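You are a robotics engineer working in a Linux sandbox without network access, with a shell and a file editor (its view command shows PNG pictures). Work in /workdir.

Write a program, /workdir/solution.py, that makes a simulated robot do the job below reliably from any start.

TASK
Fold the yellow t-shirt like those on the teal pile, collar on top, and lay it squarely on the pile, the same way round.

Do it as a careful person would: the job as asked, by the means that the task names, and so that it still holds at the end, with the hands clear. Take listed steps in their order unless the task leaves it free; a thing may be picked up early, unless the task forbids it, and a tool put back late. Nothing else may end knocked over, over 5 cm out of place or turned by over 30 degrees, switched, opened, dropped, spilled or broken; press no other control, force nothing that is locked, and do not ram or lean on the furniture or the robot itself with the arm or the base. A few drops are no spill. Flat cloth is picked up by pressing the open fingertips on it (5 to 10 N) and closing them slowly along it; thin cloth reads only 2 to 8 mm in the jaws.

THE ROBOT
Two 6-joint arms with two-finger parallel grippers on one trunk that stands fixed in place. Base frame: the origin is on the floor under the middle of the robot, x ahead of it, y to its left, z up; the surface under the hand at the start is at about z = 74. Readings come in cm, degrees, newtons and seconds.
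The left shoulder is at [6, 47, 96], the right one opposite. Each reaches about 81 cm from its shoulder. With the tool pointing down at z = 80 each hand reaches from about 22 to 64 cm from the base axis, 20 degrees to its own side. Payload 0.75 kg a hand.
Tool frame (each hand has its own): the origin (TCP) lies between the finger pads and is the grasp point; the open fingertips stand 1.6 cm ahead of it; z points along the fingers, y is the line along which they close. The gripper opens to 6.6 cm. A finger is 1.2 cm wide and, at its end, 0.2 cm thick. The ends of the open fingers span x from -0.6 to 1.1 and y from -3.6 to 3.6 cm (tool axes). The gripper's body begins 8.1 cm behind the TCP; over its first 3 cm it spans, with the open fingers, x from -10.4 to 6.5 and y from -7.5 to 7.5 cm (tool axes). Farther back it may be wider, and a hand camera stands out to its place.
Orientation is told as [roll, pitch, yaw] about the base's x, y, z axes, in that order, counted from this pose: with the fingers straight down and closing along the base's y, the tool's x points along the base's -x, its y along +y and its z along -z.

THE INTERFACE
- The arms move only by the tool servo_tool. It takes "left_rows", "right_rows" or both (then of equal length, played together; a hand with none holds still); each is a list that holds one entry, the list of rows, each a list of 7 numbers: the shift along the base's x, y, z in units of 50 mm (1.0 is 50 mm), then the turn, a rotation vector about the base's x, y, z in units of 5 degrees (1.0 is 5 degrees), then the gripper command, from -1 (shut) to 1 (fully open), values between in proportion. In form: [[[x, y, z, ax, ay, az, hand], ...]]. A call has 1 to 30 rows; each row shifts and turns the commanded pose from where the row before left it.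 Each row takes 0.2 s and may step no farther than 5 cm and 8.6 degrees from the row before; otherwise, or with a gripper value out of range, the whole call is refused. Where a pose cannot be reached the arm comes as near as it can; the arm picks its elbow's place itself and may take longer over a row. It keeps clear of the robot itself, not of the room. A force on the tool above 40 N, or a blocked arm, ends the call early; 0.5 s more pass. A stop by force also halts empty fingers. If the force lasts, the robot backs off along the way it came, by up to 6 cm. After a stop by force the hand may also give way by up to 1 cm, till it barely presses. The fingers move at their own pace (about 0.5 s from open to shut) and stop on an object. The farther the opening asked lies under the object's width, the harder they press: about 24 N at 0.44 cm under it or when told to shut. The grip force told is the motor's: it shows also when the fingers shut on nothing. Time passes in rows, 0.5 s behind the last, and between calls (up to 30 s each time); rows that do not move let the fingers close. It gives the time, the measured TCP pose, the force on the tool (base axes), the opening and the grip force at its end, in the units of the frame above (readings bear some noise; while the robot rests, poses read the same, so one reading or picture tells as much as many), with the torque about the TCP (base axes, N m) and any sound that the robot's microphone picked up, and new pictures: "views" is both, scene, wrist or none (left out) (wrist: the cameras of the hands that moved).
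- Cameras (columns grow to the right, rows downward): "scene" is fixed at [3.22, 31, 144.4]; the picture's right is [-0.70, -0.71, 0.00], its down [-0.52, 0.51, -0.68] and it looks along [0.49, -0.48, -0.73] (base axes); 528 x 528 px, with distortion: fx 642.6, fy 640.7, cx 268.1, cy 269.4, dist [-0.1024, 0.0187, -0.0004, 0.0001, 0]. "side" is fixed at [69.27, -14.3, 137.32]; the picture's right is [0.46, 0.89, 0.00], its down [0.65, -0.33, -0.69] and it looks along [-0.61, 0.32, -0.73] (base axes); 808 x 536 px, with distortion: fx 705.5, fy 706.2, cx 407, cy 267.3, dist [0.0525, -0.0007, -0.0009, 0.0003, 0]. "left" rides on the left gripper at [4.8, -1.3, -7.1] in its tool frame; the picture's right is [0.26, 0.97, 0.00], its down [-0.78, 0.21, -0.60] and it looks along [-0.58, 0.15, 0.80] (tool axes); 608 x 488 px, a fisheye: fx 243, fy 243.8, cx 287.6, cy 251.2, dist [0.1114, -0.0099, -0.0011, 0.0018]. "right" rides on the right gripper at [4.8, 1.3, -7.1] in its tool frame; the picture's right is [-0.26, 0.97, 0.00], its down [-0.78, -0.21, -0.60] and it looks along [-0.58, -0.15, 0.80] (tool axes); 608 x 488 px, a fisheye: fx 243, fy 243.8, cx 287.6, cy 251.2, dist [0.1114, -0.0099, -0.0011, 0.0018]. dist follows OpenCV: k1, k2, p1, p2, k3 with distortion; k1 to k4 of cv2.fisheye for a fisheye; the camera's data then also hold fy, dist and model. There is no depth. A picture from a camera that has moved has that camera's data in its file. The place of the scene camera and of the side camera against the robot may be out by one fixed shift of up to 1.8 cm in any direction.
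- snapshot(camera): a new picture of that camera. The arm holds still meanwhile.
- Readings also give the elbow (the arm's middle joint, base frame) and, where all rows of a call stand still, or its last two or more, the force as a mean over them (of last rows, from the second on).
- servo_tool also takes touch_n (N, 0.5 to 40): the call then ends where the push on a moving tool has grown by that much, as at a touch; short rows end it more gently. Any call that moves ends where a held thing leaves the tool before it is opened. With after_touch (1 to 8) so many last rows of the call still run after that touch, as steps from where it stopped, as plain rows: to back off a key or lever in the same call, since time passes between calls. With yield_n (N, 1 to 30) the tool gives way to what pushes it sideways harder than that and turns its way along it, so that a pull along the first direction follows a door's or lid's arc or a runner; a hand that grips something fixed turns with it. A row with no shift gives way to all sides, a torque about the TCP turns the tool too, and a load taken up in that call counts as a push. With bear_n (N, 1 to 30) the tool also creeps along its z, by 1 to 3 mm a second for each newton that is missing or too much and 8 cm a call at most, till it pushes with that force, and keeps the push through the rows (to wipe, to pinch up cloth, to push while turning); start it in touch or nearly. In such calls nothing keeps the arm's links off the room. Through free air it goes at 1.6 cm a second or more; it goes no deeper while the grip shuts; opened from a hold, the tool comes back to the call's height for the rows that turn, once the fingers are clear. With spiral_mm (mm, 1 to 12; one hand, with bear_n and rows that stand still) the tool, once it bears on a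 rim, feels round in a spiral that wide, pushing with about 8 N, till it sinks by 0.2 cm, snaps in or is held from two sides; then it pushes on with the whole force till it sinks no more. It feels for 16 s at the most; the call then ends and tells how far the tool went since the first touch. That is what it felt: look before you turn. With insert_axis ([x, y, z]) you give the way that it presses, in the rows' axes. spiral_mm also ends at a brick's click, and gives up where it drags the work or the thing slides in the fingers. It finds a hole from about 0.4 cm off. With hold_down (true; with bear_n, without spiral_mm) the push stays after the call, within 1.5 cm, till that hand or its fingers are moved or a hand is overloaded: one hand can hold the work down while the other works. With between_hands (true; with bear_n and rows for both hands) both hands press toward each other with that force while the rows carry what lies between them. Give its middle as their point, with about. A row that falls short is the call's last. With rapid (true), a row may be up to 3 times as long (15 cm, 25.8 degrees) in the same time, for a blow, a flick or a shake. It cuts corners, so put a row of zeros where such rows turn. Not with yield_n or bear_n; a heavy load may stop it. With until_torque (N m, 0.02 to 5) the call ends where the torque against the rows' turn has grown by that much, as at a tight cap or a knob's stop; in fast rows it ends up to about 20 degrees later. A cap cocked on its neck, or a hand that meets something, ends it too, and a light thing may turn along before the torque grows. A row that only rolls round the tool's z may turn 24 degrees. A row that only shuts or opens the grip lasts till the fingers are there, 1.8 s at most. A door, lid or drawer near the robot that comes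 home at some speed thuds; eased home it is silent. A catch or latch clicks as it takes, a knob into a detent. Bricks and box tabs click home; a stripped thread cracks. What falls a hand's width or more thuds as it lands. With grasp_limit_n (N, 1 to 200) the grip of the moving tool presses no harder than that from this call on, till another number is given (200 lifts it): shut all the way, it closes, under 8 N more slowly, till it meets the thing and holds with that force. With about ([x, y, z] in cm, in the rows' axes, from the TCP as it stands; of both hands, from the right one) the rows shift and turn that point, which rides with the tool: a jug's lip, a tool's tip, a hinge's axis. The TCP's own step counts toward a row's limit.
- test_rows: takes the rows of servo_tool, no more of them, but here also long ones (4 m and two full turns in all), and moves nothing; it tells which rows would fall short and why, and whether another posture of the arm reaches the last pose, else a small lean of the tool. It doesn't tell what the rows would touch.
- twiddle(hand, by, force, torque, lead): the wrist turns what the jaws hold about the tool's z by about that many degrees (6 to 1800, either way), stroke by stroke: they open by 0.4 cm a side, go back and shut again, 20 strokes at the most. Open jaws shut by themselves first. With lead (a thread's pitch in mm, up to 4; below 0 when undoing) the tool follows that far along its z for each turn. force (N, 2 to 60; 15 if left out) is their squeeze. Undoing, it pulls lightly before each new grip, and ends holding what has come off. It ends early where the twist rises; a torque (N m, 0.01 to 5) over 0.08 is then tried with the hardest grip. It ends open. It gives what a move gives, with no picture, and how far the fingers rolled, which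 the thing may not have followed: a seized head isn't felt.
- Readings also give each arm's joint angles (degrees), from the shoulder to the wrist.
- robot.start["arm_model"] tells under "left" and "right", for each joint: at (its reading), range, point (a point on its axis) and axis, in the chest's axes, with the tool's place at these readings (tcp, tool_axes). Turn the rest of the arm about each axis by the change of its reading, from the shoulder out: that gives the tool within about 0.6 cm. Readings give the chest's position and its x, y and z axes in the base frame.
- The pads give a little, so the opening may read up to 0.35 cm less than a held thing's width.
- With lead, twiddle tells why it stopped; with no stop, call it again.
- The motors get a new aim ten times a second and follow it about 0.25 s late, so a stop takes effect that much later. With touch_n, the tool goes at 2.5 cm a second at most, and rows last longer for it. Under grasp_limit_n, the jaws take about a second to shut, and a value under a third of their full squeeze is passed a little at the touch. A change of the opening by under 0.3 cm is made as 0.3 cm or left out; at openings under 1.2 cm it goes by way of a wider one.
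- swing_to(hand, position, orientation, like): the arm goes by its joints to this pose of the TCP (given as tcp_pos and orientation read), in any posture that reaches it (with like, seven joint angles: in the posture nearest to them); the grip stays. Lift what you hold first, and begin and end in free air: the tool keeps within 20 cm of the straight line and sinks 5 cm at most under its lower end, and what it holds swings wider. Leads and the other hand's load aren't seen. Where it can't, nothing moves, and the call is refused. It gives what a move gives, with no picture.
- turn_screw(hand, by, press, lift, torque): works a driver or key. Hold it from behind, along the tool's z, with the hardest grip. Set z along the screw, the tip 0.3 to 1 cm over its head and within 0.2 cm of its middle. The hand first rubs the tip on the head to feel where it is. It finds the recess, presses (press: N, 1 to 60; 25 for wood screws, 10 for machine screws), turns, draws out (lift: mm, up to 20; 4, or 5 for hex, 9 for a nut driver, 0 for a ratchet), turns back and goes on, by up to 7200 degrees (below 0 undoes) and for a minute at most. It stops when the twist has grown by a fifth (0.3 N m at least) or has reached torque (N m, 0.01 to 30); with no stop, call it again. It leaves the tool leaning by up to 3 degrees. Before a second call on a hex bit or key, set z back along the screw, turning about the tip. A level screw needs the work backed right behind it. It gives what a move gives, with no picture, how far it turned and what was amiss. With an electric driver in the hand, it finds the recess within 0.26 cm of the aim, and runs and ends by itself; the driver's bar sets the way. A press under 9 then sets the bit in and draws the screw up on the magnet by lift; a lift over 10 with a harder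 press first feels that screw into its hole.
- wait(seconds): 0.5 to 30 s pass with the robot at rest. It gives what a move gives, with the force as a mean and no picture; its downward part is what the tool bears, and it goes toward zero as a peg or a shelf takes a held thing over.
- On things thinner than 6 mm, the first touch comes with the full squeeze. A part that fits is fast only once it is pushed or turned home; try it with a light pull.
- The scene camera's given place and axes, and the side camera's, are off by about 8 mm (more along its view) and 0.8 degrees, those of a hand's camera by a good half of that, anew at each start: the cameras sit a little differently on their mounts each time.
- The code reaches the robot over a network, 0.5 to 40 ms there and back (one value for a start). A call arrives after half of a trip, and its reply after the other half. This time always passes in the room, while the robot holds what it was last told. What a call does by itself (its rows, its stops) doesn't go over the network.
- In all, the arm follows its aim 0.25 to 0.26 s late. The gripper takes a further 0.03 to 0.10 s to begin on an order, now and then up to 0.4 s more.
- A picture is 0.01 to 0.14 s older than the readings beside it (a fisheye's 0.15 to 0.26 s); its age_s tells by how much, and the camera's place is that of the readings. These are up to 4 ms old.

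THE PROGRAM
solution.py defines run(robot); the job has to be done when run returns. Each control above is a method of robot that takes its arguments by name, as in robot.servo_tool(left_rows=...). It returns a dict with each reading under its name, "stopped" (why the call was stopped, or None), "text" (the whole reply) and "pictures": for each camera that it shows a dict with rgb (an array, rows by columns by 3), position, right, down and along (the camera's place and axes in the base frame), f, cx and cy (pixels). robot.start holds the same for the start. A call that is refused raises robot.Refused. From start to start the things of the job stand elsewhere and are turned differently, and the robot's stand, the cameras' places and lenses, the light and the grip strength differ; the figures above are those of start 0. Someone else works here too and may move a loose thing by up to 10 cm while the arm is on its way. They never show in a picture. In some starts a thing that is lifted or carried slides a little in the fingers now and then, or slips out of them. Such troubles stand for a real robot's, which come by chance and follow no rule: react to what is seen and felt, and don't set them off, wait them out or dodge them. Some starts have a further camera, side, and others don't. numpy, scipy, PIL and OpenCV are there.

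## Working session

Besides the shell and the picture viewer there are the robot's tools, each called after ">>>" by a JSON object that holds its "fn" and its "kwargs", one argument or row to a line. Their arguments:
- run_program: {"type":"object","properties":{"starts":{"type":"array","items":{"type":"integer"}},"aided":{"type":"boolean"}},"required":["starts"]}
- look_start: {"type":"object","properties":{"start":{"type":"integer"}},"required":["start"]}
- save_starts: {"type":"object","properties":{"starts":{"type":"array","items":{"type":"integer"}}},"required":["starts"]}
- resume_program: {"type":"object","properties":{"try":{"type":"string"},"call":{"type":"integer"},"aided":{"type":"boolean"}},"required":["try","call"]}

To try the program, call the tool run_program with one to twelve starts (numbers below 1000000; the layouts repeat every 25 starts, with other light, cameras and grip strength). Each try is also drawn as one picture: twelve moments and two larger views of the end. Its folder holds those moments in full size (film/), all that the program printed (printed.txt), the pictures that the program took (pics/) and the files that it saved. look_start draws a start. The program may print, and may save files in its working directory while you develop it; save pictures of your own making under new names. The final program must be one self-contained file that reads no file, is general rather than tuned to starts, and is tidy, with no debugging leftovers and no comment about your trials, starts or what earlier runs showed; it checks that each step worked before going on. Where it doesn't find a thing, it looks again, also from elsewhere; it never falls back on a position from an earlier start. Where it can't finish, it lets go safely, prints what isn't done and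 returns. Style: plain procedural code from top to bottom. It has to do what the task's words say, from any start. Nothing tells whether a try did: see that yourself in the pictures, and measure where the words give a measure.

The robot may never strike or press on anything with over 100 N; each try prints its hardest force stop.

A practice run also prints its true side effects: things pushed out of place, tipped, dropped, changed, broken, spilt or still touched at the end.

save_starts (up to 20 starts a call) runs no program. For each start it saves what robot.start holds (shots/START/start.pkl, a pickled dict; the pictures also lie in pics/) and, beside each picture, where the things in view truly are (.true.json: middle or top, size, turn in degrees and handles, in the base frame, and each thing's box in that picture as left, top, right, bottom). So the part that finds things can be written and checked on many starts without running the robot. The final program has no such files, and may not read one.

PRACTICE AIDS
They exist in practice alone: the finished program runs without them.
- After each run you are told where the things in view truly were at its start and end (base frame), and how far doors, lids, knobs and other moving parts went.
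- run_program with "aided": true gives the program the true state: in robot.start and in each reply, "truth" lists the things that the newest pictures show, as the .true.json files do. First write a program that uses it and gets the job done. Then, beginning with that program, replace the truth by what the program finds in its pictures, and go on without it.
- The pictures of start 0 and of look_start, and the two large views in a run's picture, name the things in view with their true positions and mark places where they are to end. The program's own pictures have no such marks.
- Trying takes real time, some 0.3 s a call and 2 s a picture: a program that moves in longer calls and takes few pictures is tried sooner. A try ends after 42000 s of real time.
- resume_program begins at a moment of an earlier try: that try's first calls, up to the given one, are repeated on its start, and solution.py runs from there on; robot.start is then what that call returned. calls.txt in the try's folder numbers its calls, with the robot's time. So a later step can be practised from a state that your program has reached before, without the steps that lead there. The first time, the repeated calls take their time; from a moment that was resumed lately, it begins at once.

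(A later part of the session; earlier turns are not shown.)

```bash
cd /workdir && ls && ls dev src runs && wc -l src/*.py solution.py
```

```text
dev
pics
runs
shots
solution.py
src
start0
dev:
all_right.png
all_scene.png
all_side.png
build.sh
camerr.pkl
common.py
e1.py
e10.py
e11.py
e12.py
e13.py
e14.py
e15.py
e16.py
e17.py
e18.py
e2.py
e3.py
e4.py
e5.py
e6.py
e7.py
e8.py
e9.py
geo.py
hems.py
hooks.py
kin.py
layouts.pkl
lib0.py
mont.py
piles.pkl
rep.sh
src_021
src_024
src_026
src_027
strokes.pkl
t1.py
t10.py
t11.py
t12.py
t13.py
t14.py
t15.py
t16.py
t17.py
t18.py
t2.py
t3.py
t4.py
t5.py
t6.py
t7.py
t8.py
t9.py
vis0.py
z.png

runs:
003_start0
004_start20
004_start4
005_start4
006_start13
006_start19
006_start24
006_start4
007_start20
007_start21
007_start4
007_start9
008_start0
008_start1
008_start2
008_start3
009_start1
009_start15
009_start20
009_start21
009_start4
009_start9
010_start1
010_start15
010_start20
010_start21
010_start4
010_start9
011_start20
012_start20
013_start20
014_start20
015_start20
016_start20
017_start20
018_start20
019_start0
019_start1
019_start15
019_start20
019_start21
019_start24
019_start4
019_start9
020_start0
020_start1
020_start20
020_start21
020_start24
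020_start4
020_start8
020_start9
021_start1
021_start15
021_start17
021_start20
021_start21
021_start24
021_start4
021_start9
022_start1
022_start10
022_start11
022_start13
022_start14
022_start15
022_start18
022_start19
022_start2
022_start24
022_start6
022_start9
023_start1
023_start15
023_start18
023_start19
023_start20
023_start21
023_start3
023_start4
024_start1
024_start15
024_start18
024_start19
024_start20
024_start21
024_start3
024_start4
025_start21
026_start21
027_start15
027_start19
027_start20
027_start21
027_start3
027_start4
028_start1
028_start10
028_start17
028_start18
028_start21
028_start24
028_start3
028_start4

src:
a_arm.py
b_see.py
c_fold.py
d_pile.py
   218 src/a_arm.py
   280 src/b_see.py
   359 src/c_fold.py
   239 src/d_pile.py
  1212 solution.py
  2308 total
```

```bash
cd /workdir && cat src/a_arm.py && cat dev/build.sh
```

```text
"""Fold the yellow t-shirt like those on the teal pile and lay it on the pile.

Lengths are in cm and angles in degrees. A hand's place is seven numbers: the fingertips' x, y, z,
the heading, the lean of the fingers towards it, their tilt along the closing line, and the opening.
"""
import re

import cv2
import numpy as np
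from scipy.optimize import least_squares
from scipy.spatial.transform import Rotation

HANDS = ('left', 'right')
SIDE = {'left': 1, 'right': -1}
TABLE = 74.0
FULL_OPENING = 6.6
TIP = 1.6                      # fingertips ahead of the TCP
WRIST = 21.6                   # wrist centre behind the fingertips
WRIST_REACH = 58.0             # of the wrist centre from the shoulder
ARM_LENGTH = 60.6
LOWEST_UPPER_ARM = 12.5
MOST_LEAN = 47
DOWN = np.diag([-1.0, 1.0, -1.0])
JOINTS = [0, 1, 3, 4, 5, 6]    # the readings that belong to a joint
DROOP = np.array([0.0, 0.45, 0.35, 0.0, 0.0, 0.0])       # a joint settles this far past its command
FRICTION = np.array([0.12, 1.0, 0.55, 0.2, 0.3, 0.0])    # and trails it by this much
# Spread of an arm's flaws: camera turn (3) and shift (3), joint offsets (6), sag of three joints.
FLAW_SPREAD = np.array([0.5] * 3 + [0.6] * 3 + [1.5] * 3 + [3.0] * 3 + [1.0] * 3)


# ---------------------------------------------------------------- the arms

def turn(vector):
    return Rotation.from_rotvec(vector, degrees=True).as_matrix()


def turn_between(old, new):
    return Rotation.from_matrix(new @ old.T).as_rotvec(degrees=True)


def direction(angle):
    return np.array([np.cos(np.radians(angle)), np.sin(np.radians(angle))])


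def bearing(vector):
    return np.degrees(np.arctan2(vector[1], vector[0]))


def read_pose(reading, hand):
    axes = Rotation.from_euler('xyz', reading[hand + '_orientation'], degrees=True).as_matrix() @ DOWN
    return np.array(reading[hand + '_tcp_pos']), axes


def read_joints(reading, hand):
    return np.array(reading[hand + '_joint angles'])[JOINTS]


def make_arm(start, hand):
    model = start['arm_model'][hand]
    chest = np.array(start['chest position'])
    axes = np.array(model['axis'])[JOINTS]
    tcp, tool = read_pose(start, hand)
    return {'at': np.array(model['at'])[JOINTS], 'range': np.array(model['range'])[JOINTS],
            'points': np.array(model['point'])[JOINTS] + chest,
            'axes': axes / np.linalg.norm(axes, axis=1)[:, None], 'tcp': tcp, 'tool': tool,
            'flaws': np.zeros(len(FLAW_SPREAD)), 'trail': np.zeros(6), 'yellow limits': [],
            'place': np.r_[tcp + TIP * tool[:, 2], 0, 0, 0, FULL_OPENING]}


def chain(arm, joints):
    """The TCP, the tool's axes, and for each joint its axis and the TCP's motion per radian."""
    rotation, shift, axes, points = np.eye(3), np.zeros(3), [], []
    for axis, point, step in zip(arm['axes'], arm['points'], turn(arm['axes'] * (joints - arm['at'])[:, None])):
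        axes.append(rotation @ axis)
        points.append(rotation @ point + shift)
        shift = shift + rotation @ (point - step @ point)
        rotation = rotation @ step
    tcp = rotation @ arm['tcp'] + shift
    return tcp, rotation @ arm['tool'], np.array(axes), np.cross(axes, tcp - np.array(points))


def joint_error(flaws, motion):
    """How far the joints truly stand from their readings."""
    error = flaws[6:12].copy()
    error[[1, 2, 4]] -= flaws[12:15] * motion[[1, 2, 4], 2] / [50, 30, 20]
    return error


def tool_axes(place):
    return Rotation.from_euler('ZYX', [place[3], -place[4], place[5]], degrees=True).as_matrix() @ DOWN


def within_reach(arm, tip, tool):
    """Whether the arm gets its fingertips there with the elbow bent and the shoulder short of its stop."""
    wrist = tip - WRIST * tool[:, 2] - arm['points'][1]
    span = np.linalg.norm(wrist)
    if span > WRIST_REACH:
        return False
    upper_arm = np.degrees(np.arcsin(wrist[2] / span) + np.arccos(span / ARM_LENGTH))
    return upper_arm + arm['flaws'][7] + 1.4 * arm['flaws'][12] > LOWEST_UPPER_ARM


def lean_to_reach(rig, hand, place):
    """The place, leaning along its heading as much as the arm needs to get there."""
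    arm, place = rig[hand], np.array(place, float)
    away = np.sign(direction(place[3]) @ (place[:2] - arm['points'][1, :2]))
    while not within_reach(arm, place[:3], tool_axes(place)) and away * place[4] < MOST_LEAN:
        place[4] += 0.5 * away
    return place


def pose_at(arm, place):
    """The TCP and the tool's axes at a place, leaning away from the shoulder if the arm needs it."""
    tool = tool_axes(place)
    step = turn(np.r_[0.5 * direction(bearing(place[:2] - arm['points'][1, :2]) - 90), 0])
    while not within_reach(arm, place[:3], tool) and tool[2, 2] < -0.6:
        tool = step @ tool
    return place[:3] - TIP * tool[:, 2], tool


def joints_for(arm, place, joints):
    """The joint readings, near the given ones, at which the hand truly is at this place."""
    goal, goal_tool = pose_at(arm, place)
    for _ in range(40):
        tcp, tool, axes, motion = chain(arm, joints)
        miss = np.r_[goal - tcp, 20 * np.radians(turn_between(tool, goal_tool))]
        if np.abs(miss).max() < 0.005:
            break
        slope = np.r_[motion.T, 20 * axes.T]
        step = np.degrees(np.linalg.solve(slope.T @ slope + 0.5 * np.eye(6), slope.T @ miss))
        joints = np.clip(joints + step * min(1, 10 / np.abs(step).max()), *(arm['range'] + [3, -3]).T)
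    return joints - joint_error(arm['flaws'], motion)


def fingertips(rig, hand):
    """Where the fingertips truly are."""
    arm, joints = rig[hand], read_joints(rig['now'], hand)
    tcp, tool = chain(arm, joints + joint_error(arm['flaws'], chain(arm, joints)[3]))[:2]
    return tcp + TIP * tool[:, 2]


def grip_command(opening):
    return float(np.clip(2 * opening / FULL_OPENING - 1, -1, 1))


def rows_along(rig, hand, places):
    """Rows that lead the hand from where it is through the places, allowing for droop and friction."""
    arm = rig[hand]
    joints = read_joints(rig['now'], hand)
    tcp, tool = chain(arm, joints - DROOP + FRICTION * arm['trail'])[:2]
    rows = []
    for place in places:
        ahead = joints_for(arm, place, joints)
        arm['trail'] = np.clip(arm['trail'] + (ahead - joints) / 0.3, -1, 1)
        next_tcp, next_tool = chain(arm, ahead - DROOP + FRICTION * arm['trail'])[:2]
        rows.append([*(next_tcp - tcp) / 5, *turn_between(tool, next_tool) / 5, grip_command(place[6])])
        joints, tcp, tool = ahead, next_tcp, next_tool
    return np.array(rows)


def play(rig, rows, **options):
    """Play each hand's rows in one call. Gives the number of rows that ran."""
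    rig['now'] = rig['robot'].servo_tool(**{hand + '_rows': [r.tolist()] for hand, r in rows.items()}, **options)
    last = re.search(r'(?:out of reach[^\n]*?|stopped in )row (\d+)', rig['now']['text'])
    return int(last.group(1)) if last else len(next(iter(rows.values())))


def hindered(reply):
    """Whether a call was stopped, or kept a hand well short of its aim."""
    short = max(map(float, re.findall(r'short by ([\d.]+) cm', reply['text'])), default=0)
    return bool(reply['stopped']) or 'the other arm' in reply['text'] or short > 2


def follow(rig, paths, pace, **options):
    """Lead each hand through its list of places, by at most pace cm a row. Gives how many of them were reached."""
    paths = {hand: np.array([rig[hand]['place'], *path], float) for hand, path in paths.items()}
    legs = np.array([np.diff(path, axis=0) for path in paths.values()])
    sizes = np.maximum(np.linalg.norm(legs[..., :3], axis=2) / pace, np.linalg.norm(legs[..., 3:6], axis=2) / 7.5)
    counts = np.maximum(np.ceil(sizes.max(axis=0)), 1).astype(int)
    places = {hand: np.concatenate([np.linspace(a, b, n + 1)[1:] for a, b, n in zip(path, path[1:], counts)])
              for hand, path in paths.items()}
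    done = 0
    while done < counts.sum():
        rows = {hand: rows_along(rig, hand, way[done:done + 30]) for hand, way in places.items()}
        sizes = [np.maximum(np.linalg.norm(r[:, :3], axis=1) / 0.98, np.linalg.norm(r[:, 3:6], axis=1) / 1.7)
                 for r in rows.values()]
        parts = np.clip(np.ceil(np.max(sizes, axis=0)), 1, 30).astype(int)
        ends = np.cumsum(parts)
        count = ends[ends <= 30][-1]
        rows = {hand: np.repeat(np.c_[r[:, :6] / parts[:, None], r[:, 6]], parts, axis=0)[:count]
                for hand, r in rows.items()}
        done += 1 + np.searchsorted(ends, play(rig, rows, **options))
        for hand, way in places.items():
            rig[hand]['place'] = way[done - 1]
        if hindered(rig['now']):
            settle(rig, places)
            return np.searchsorted(np.cumsum(counts), done)
    return len(counts)


def settle(rig, hands):
    """Take where the fingertips have got to as the place that the hands go on from."""
    for hand in hands:
        rig[hand]['place'] = np.r_[fingertips(rig, hand), rig[hand]['place'][3:]]


def move(rig, paths, pace=4.0, **options):
    """Follow the paths to their end."""
    if follow(rig, paths, pace, **options) < len(next(iter(paths.values()))):
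        raise RuntimeError('an arm was stopped on its way')


def changed(place, **changes):
    """A copy of a place with some of its numbers set anew."""
    place = np.array(place, float)
    for name, value in changes.items():
        place[('x', 'y', 'z', 'heading', 'lean', 'tilt', 'opening').index(name)] = value
    return place
#!/bin/sh
# build.sh overlay.py : dev build;  build.sh : final build
cd /workdir; cat src/[a-z]_*.py > solution.py
[ -n "$1" ] && cat dev/hooks.py "$1" >> solution.py
python3 -c "import ast;ast.parse(open('/workdir/solution.py').read())" && wc -l solution.py
```

```bash
cd /workdir && cat src/b_see.py
```

```text
# ---------------------------------------------------------------- the hand cameras

def colour_masks(rgb, limits):
    """Which pixels show yellow cloth, bare wood and teal cloth. The first pictures add to the limits for yellow."""
    image = cv2.GaussianBlur(rgb.astype(np.float32), (0, 0), 1.0) + 3
    red, green, blue = np.moveaxis(np.log(image), 2, 0)
    warm = (image.max(axis=2) > 70) & (red - green > -0.03) & (red - blue > 0.15)
    yellowness = np.clip((2 * green - red - blue) * 200 + 60, 0, 255).astype(np.uint8)
    if len(limits) < 5 and warm.any():
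        limits.append(cv2.threshold(yellowness[warm], 0, 255, cv2.THRESH_OTSU)[0])
    limit = np.median(limits or 255)
    teal = (image.max(axis=2) > 25) & (red - green < -0.2)
    return large_patches(warm & (yellowness > limit)), warm & (yellowness <= limit), large_patches(teal)


def large_patches(mask):
    mask = cv2.morphologyEx(mask.astype(np.uint8), cv2.MORPH_OPEN, np.ones((3, 3), np.uint8))
    _, labels, stats, _ = cv2.connectedComponentsWithStats(mask)
    return (stats[:, cv2.CC_STAT_AREA] > 300)[labels] & (mask > 0)


def border_pixels(inside, outside):
    """Pixels on the border of one mask, where it meets the other and nothing hides it."""
    hidden = cv2.morphologyEx((~inside & ~outside).astype(np.uint8), cv2.MORPH_OPEN, np.ones((3, 3), np.uint8))
    hidden[[0, -1]] = hidden[:, [0, -1]] = 1
    cross = cv2.getStructuringElement(cv2.MORPH_CROSS, (3, 3))
    border = cv2.morphologyEx(inside.astype(np.uint8), cv2.MORPH_GRADIENT, cross) > 0
    return np.argwhere(border & (cv2.dilate(hidden, np.ones((9, 9), np.uint8)) == 0))[:, ::-1].astype(float)


def pixel_rays(picture, pixels):
    """Unit rays, in the camera's own axes, through pixels of a fisheye picture."""
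    flat = (pixels - [picture['cx'], picture['cy']]) / [picture['f'], picture['fy']]
    radius = np.linalg.norm(flat, axis=1) + 1e-9
    angle = radius.copy()
    for _ in range(20):
        angle = radius / np.polyval([*picture['dist'][::-1], 1], angle ** 2)
    return np.c_[flat * (np.sin(angle) / radius)[:, None], np.cos(angle)]


def take_view(rig, hand):
    picture = rig['robot'].snapshot(camera=hand)['pictures'][hand]
    return make_view(rig, hand, picture, rig['now'])


def make_view(rig, hand, picture, reading):
    tcp, tool = read_pose(reading, hand)
    joints = read_joints(reading, hand)
    yellow, wood, teal = colour_masks(picture['rgb'], rig[hand]['yellow limits'])
    axes = np.array([picture['right'], picture['down'], picture['along']])
    view = {'hand': hand, 'picture': picture, 'joints': joints, 'motion': chain(rig[hand], joints)[3],
            'mount': (np.array(picture['position']) - tcp) @ tool, 'axes': axes @ tool,
            'yellow': yellow, 'wood': wood, 'teal': teal}
    for name, inside, outside in (('yellow', yellow, wood | teal), ('teal', teal, wood | yellow)):
        rays = pixel_rays(picture, border_pixels(inside, outside))
        view[name + ' rays'] = rays[rays @ axes[:, 2] < -0.4]
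    return view


def camera_pose(rig, view, flaws=None):
    """The true place and axes (as rows) of the camera that took a view."""
    arm = rig[view['hand']]
    flaws = arm['flaws'] if flaws is None else flaws
    tcp, tool = chain(arm, view['joints'] + joint_error(flaws, view['motion']))[:2]
    return tcp + tool @ (view['mount'] + flaws[3:6]), view['axes'] @ (tool @ turn(flaws[:3])).T


def on_level(camera, rays, height):
    """Where rays meet a level plane, and how many cm there a pixel's error makes."""
    origin, axes = camera
    rays = rays @ axes
    distance = (height - origin[2]) / rays[:, 2]
    return origin[:2] + rays[:, :2] * distance[:, None], distance / np.sqrt(np.abs(rays[:, 2])) / 243


def pixels_of(rig, view, points):
    origin, axes = camera_pose(rig, view)
    picture, local = view['picture'], (points - origin) @ axes.T
    radius = np.hypot(local[..., 0], local[..., 1]) + 1e-9
    angle = np.arctan2(radius, local[..., 2])
    scale = angle * np.polyval([*picture['dist'][::-1], 1], angle ** 2) / radius
    pixels = local[..., :2] * scale[..., None] * [picture['f'], picture['fy']] + [picture['cx'], picture['cy']]
    return pixels.astype(np.float32)


def share_of(rig, views, colour, points):
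    """For each point, the share of the views seeing it in which it has the colour (nan if none does)."""
    votes = np.zeros((2, *points.shape[:-1]))
    for view in views:
        pixels = pixels_of(rig, view, points)
        for vote, mask in zip(votes, (view[colour], view['yellow'] | view['wood'] | view['teal'])):
            vote += cv2.remap(mask.astype(np.uint8), pixels, None, cv2.INTER_NEAREST)
    return votes[0] / np.where(votes[1] > 0, votes[1], np.nan)


def patch_of(rig, views, colour, height):
    """The points, half a cm apart, of the largest patch of a colour on the table; None if there is none."""
    grid = np.stack(np.meshgrid(np.arange(12, 85, 0.5), np.arange(-75, 55, 0.5), [height], indexing='ij'), -1)[:, :, 0]
    mask = (np.nan_to_num(share_of(rig, views, colour, grid)) > 0.5).astype(np.uint8)
    count, labels, stats, _ = cv2.connectedComponentsWithStats(mask)
    if count < 2 or stats[1:, cv2.CC_STAT_AREA].max() < 600:
        return None
    return grid[labels == 1 + stats[1:, cv2.CC_STAT_AREA].argmax()][:, :2]


def to_table(frame, points):
    """Points given along and across a frame (x, y, angle), in the base frame."""
    points = np.asarray(points, float)
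    return frame[:2] + points[..., :1] * direction(frame[2]) + points[..., 1:2] * direction(frame[2] + 90)


def to_frame(frame, points):
    return (points - frame[:2]) @ np.array([direction(frame[2]), direction(frame[2] + 90)]).T


def beyond(polygon, points):
    """Distance of points from a clockwise polygon's edge, positive outside."""
    sides = np.roll(polygon, -1, axis=0) - polygon
    offsets = points[:, None] - polygon
    along = np.clip((offsets * sides).sum(axis=2) / ((sides ** 2).sum(axis=1) + 1e-9), 0, 1)
    offsets = offsets - along[..., None] * sides
    nearest = np.linalg.norm(offsets, axis=2).argmin(axis=1)
    offsets, sides = offsets[np.arange(len(points)), nearest], sides[nearest]
    return np.linalg.norm(offsets, axis=1) * np.sign(sides[:, 0] * offsets[:, 1] - sides[:, 1] * offsets[:, 0])


def robust_fit(misses, guess, spread):
    """The numbers near a guess that make the misses (in pixels) small, whatever a few stray ones say."""
    def cost(steps, scale):
        miss = misses(guess + steps * spread) / scale
        return np.r_[np.sign(miss) * np.sqrt(np.log1p(miss ** 2)) * scale / 1.5, steps]

    steps = np.zeros(len(guess))
    for scale in (15, 4, 1.5):
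        steps = least_squares(cost, steps, args=(scale,), max_nfev=12).x
    return guess + steps * spread


def some(rays, count):
    return rays[::max(1, len(rays) // count)]


def edge_points(rig, views, colour, height):
    """Points on the edges of the cloth of a colour, and how far out each may be."""
    found = [on_level(camera_pose(rig, view), some(view[colour + ' rays'], 200), height) for view in views]
    points, grain = (np.concatenate(part) for part in zip(*found))
    return points, grain + 0.1


def edge_near(rig, views, point, outward, height):
    """The point on the yellow cloth's edge that lies nearest to a given one along an outward direction."""
    steps = np.arange(-3, 3, 0.1)
    sideways = np.array([-outward[1], outward[0]]) * np.array([-0.3, 0, 0.3])[:, None, None]
    points = np.concatenate([point + steps[:, None] * outward + sideways, np.full((3, len(steps), 1), height)], axis=2)
    votes = np.nan_to_num(share_of(rig, views, 'yellow', points) - 0.5).sum(axis=0)
    return point + steps[np.argmax(np.cumsum(votes) - 0.02 * np.abs(steps))] * outward


# ---------------------------------------------------------------- the shirt

# Half the outline of a t-shirt, along it from the hem and across it from its middle.
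HEM, ARMPIT, CUFF_LOW, CUFF_HIGH, SHOULDER, COLLAR = range(6)
HALF_SHIRT = np.array([[0, 16.9], [26.9, 16.9], [25.2, 20.8], [34.7, 26.8], [40.4, 17.2], [45.0, 6.1],
                       [46.0, 5.7], [44.6, 3.0], [44.35, 0]])
WAIST = 22.0
CLOTH = TABLE + 0.2
FINGER_CORNERS = np.array([[0.85, -3.33], [0.85, 3.33]])     # in the tool's x and y


def shirt_outline(half):
    return np.r_[half, half[-2::-1] * [1, -1]]


def rough_frame(patch, outline, angles):
    """The frame, at one of the angles, in which an outline best covers a patch."""
    moments = cv2.moments(outline.astype(np.float32))
    middle = np.array([moments['m10'], moments['m01']]) / moments['m00']
    frames = [np.r_[patch.mean(axis=0) - to_table(np.array([0, 0, angle]), middle), angle] for angle in angles]
    return min(frames, key=lambda frame: np.maximum(beyond(outline, to_frame(frame, patch[::7])), 0).sum())


def finger_rays(views):
    """Rays to the two corners of the open fingertips that are nearest to the camera of these views."""
    view = views[0]
    bright = cv2.GaussianBlur(np.max([each['picture']['rgb'].max(axis=2) for each in views], axis=0), (0, 0), 0.7)
    rays = pixel_rays(view['picture'], np.argwhere(bright < 0.55 * np.percentile(bright, 80))[:, ::-1].astype(float))
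    rays = rays[rays @ view['axes'][:, 2] > 0.5]
    x, y = on_level((view['mount'], view['axes']), rays, TIP)[0].T
    return rays[[np.argmax(np.where((side * y > 0) & (x < 4), x - 0.7 * np.abs(y), -np.inf)) for side in (-1, 1)]]


def calibrate(rig, views, frame):
    """Fit both arms' flaws and the flat shirt's frame and size to the views. Gives frame, half outline, miss."""
    rays = [some(view['yellow rays'], 60) for view in views]
    own = {hand: [view for view in views if view['hand'] == hand] for hand in HANDS}
    corners = {hand: finger_rays(own[hand]) for hand in HANDS}

    def misses(numbers):
        flaws = dict(zip(HANDS, numbers[5:].reshape(2, -1)))
        found = [on_level(camera_pose(rig, view, flaws[view['hand']]), r, CLOTH) for view, r in zip(views, rays)]
        points, grain = (np.concatenate(part) for part in zip(*found))
        result = [beyond(shirt_outline(HALF_SHIRT * numbers[3:5]), to_frame(numbers, points)) / grain]
        for hand, (view, *_) in own.items():
            camera = view['mount'] + flaws[hand][3:6], view['axes'] @ turn(flaws[hand][:3]).T
            result += [(on_level(camera, corners[hand], TIP)[0] - FINGER_CORNERS).ravel() / 0.08] * 8
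        return np.concatenate(result)

    guess = np.r_[frame, 1, 1, np.zeros(2 * len(FLAW_SPREAD))]
    numbers = robust_fit(misses, guess, np.r_[5, 5, 10, 0.01, 0.01, FLAW_SPREAD, FLAW_SPREAD])
    for hand, flaws in zip(HANDS, numbers[5:].reshape(2, -1)):
        rig[hand]['flaws'] = flaws
    return numbers[:3], HALF_SHIRT * numbers[3:5], np.percentile(np.abs(misses(numbers)), 75)


def look_from(rig, places):
    """Take each hand to its place and give what its camera sees there."""
    move(rig, {hand: [place, place] for hand, place in places.items()})
    return [take_view(rig, hand) for hand in places]


def mirrored(x, y, z, heading, lean):
    """A place for the left hand and its mirror image for the right."""
    return {hand: np.array([x, side * y, z, side * heading, lean, 0, FULL_OPENING]) for hand, side in SIDE.items()}


SURVEY = [(34, 17, 100, 10, 10), (47, 15, 91, 35, 0), (54, 12, 92, -35, 30), (31, 13, 88, -70, 20),
          (30, 17, 94, 20, -10), (44, 15, 98, -15, 15)]


def survey(rig):
    """Look over the table, and measure the arms' flaws against the flat shirt. Gives the shirt and the views."""
    for offset in (0, 0, 12):
        views = [view for x, y, *more in SURVEY for view in look_from(rig, mirrored(x + offset / 2, y + offset, *more))]
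        patch = patch_of(rig, views, 'yellow', CLOTH)
        if patch is None:
            continue
        frame, half, miss = calibrate(rig, views, rough_frame(patch, shirt_outline(HALF_SHIRT), range(-180, 180, 5)))
        if miss < 2.5:
            leftmost = to_table(frame, half[CUFF_HIGH])[1]
            return {'frame': frame, 'flat': half, 'half': half, 'folds': {}, 'leftmost': leftmost}, views
    raise RuntimeError('the yellow shirt was not found lying flat')


def folded_outline(half, folds):
    """The shirt's outline with its sides folded in; folds gives a side's distance at hem, waist and shoulder."""
    halves = []
    for side in (1, -1):
        points = half
        if side in folds:
            near, middle, far = folds[side]
            shoulder = np.interp(far, half[[COLLAR, SHOULDER], 1], half[[COLLAR, SHOULDER], 0])
            points = np.r_[[[0, near], [WAIST, middle], [shoulder, far]], half[COLLAR:]]
        halves.append(points * [1, side])
    return np.r_[halves[0], halves[1][-2::-1]]


def locate_shirt(rig, views, shirt, frame):
    """Fit the shirt's frame, from a guess, its slack and its fold lines to the views. Gives them with the miss."""
    points, grain = edge_points(rig, views, 'yellow', CLOTH + 0.15 * len(shirt['folds']))

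    def unpack(numbers):
        half, folds = shirt['flat'] * [numbers[3], 1], dict(zip(shirt['folds'], numbers[4:].reshape(-1, 3)))
        return {'frame': numbers[:3], 'half': half, 'folds': folds,
                'outline': to_table(numbers[:3], folded_outline(half, folds))}

    def misses(numbers):
        return beyond(unpack(numbers)['outline'], points) / grain

    guess = np.r_[frame, 1, np.ravel(list(shirt['folds'].values()))]
    numbers = robust_fit(misses, guess, np.r_[5, 5, 10, 0.02, np.full(len(guess) - 4, 0.5)])
    return {**unpack(numbers), 'miss': np.percentile(np.abs(misses(numbers)), 75)}


def lies_as_seen(rig, views, colour, outline, height):
    """Whether the edges of a colour near the hands are where an outline on the table says."""
    points, grain = edge_points(rig, views, colour, height)
    near = grain < 0.22
    return near.sum() > 20 and np.percentile(np.abs(beyond(outline, points[near])), 60) < 1.6
```

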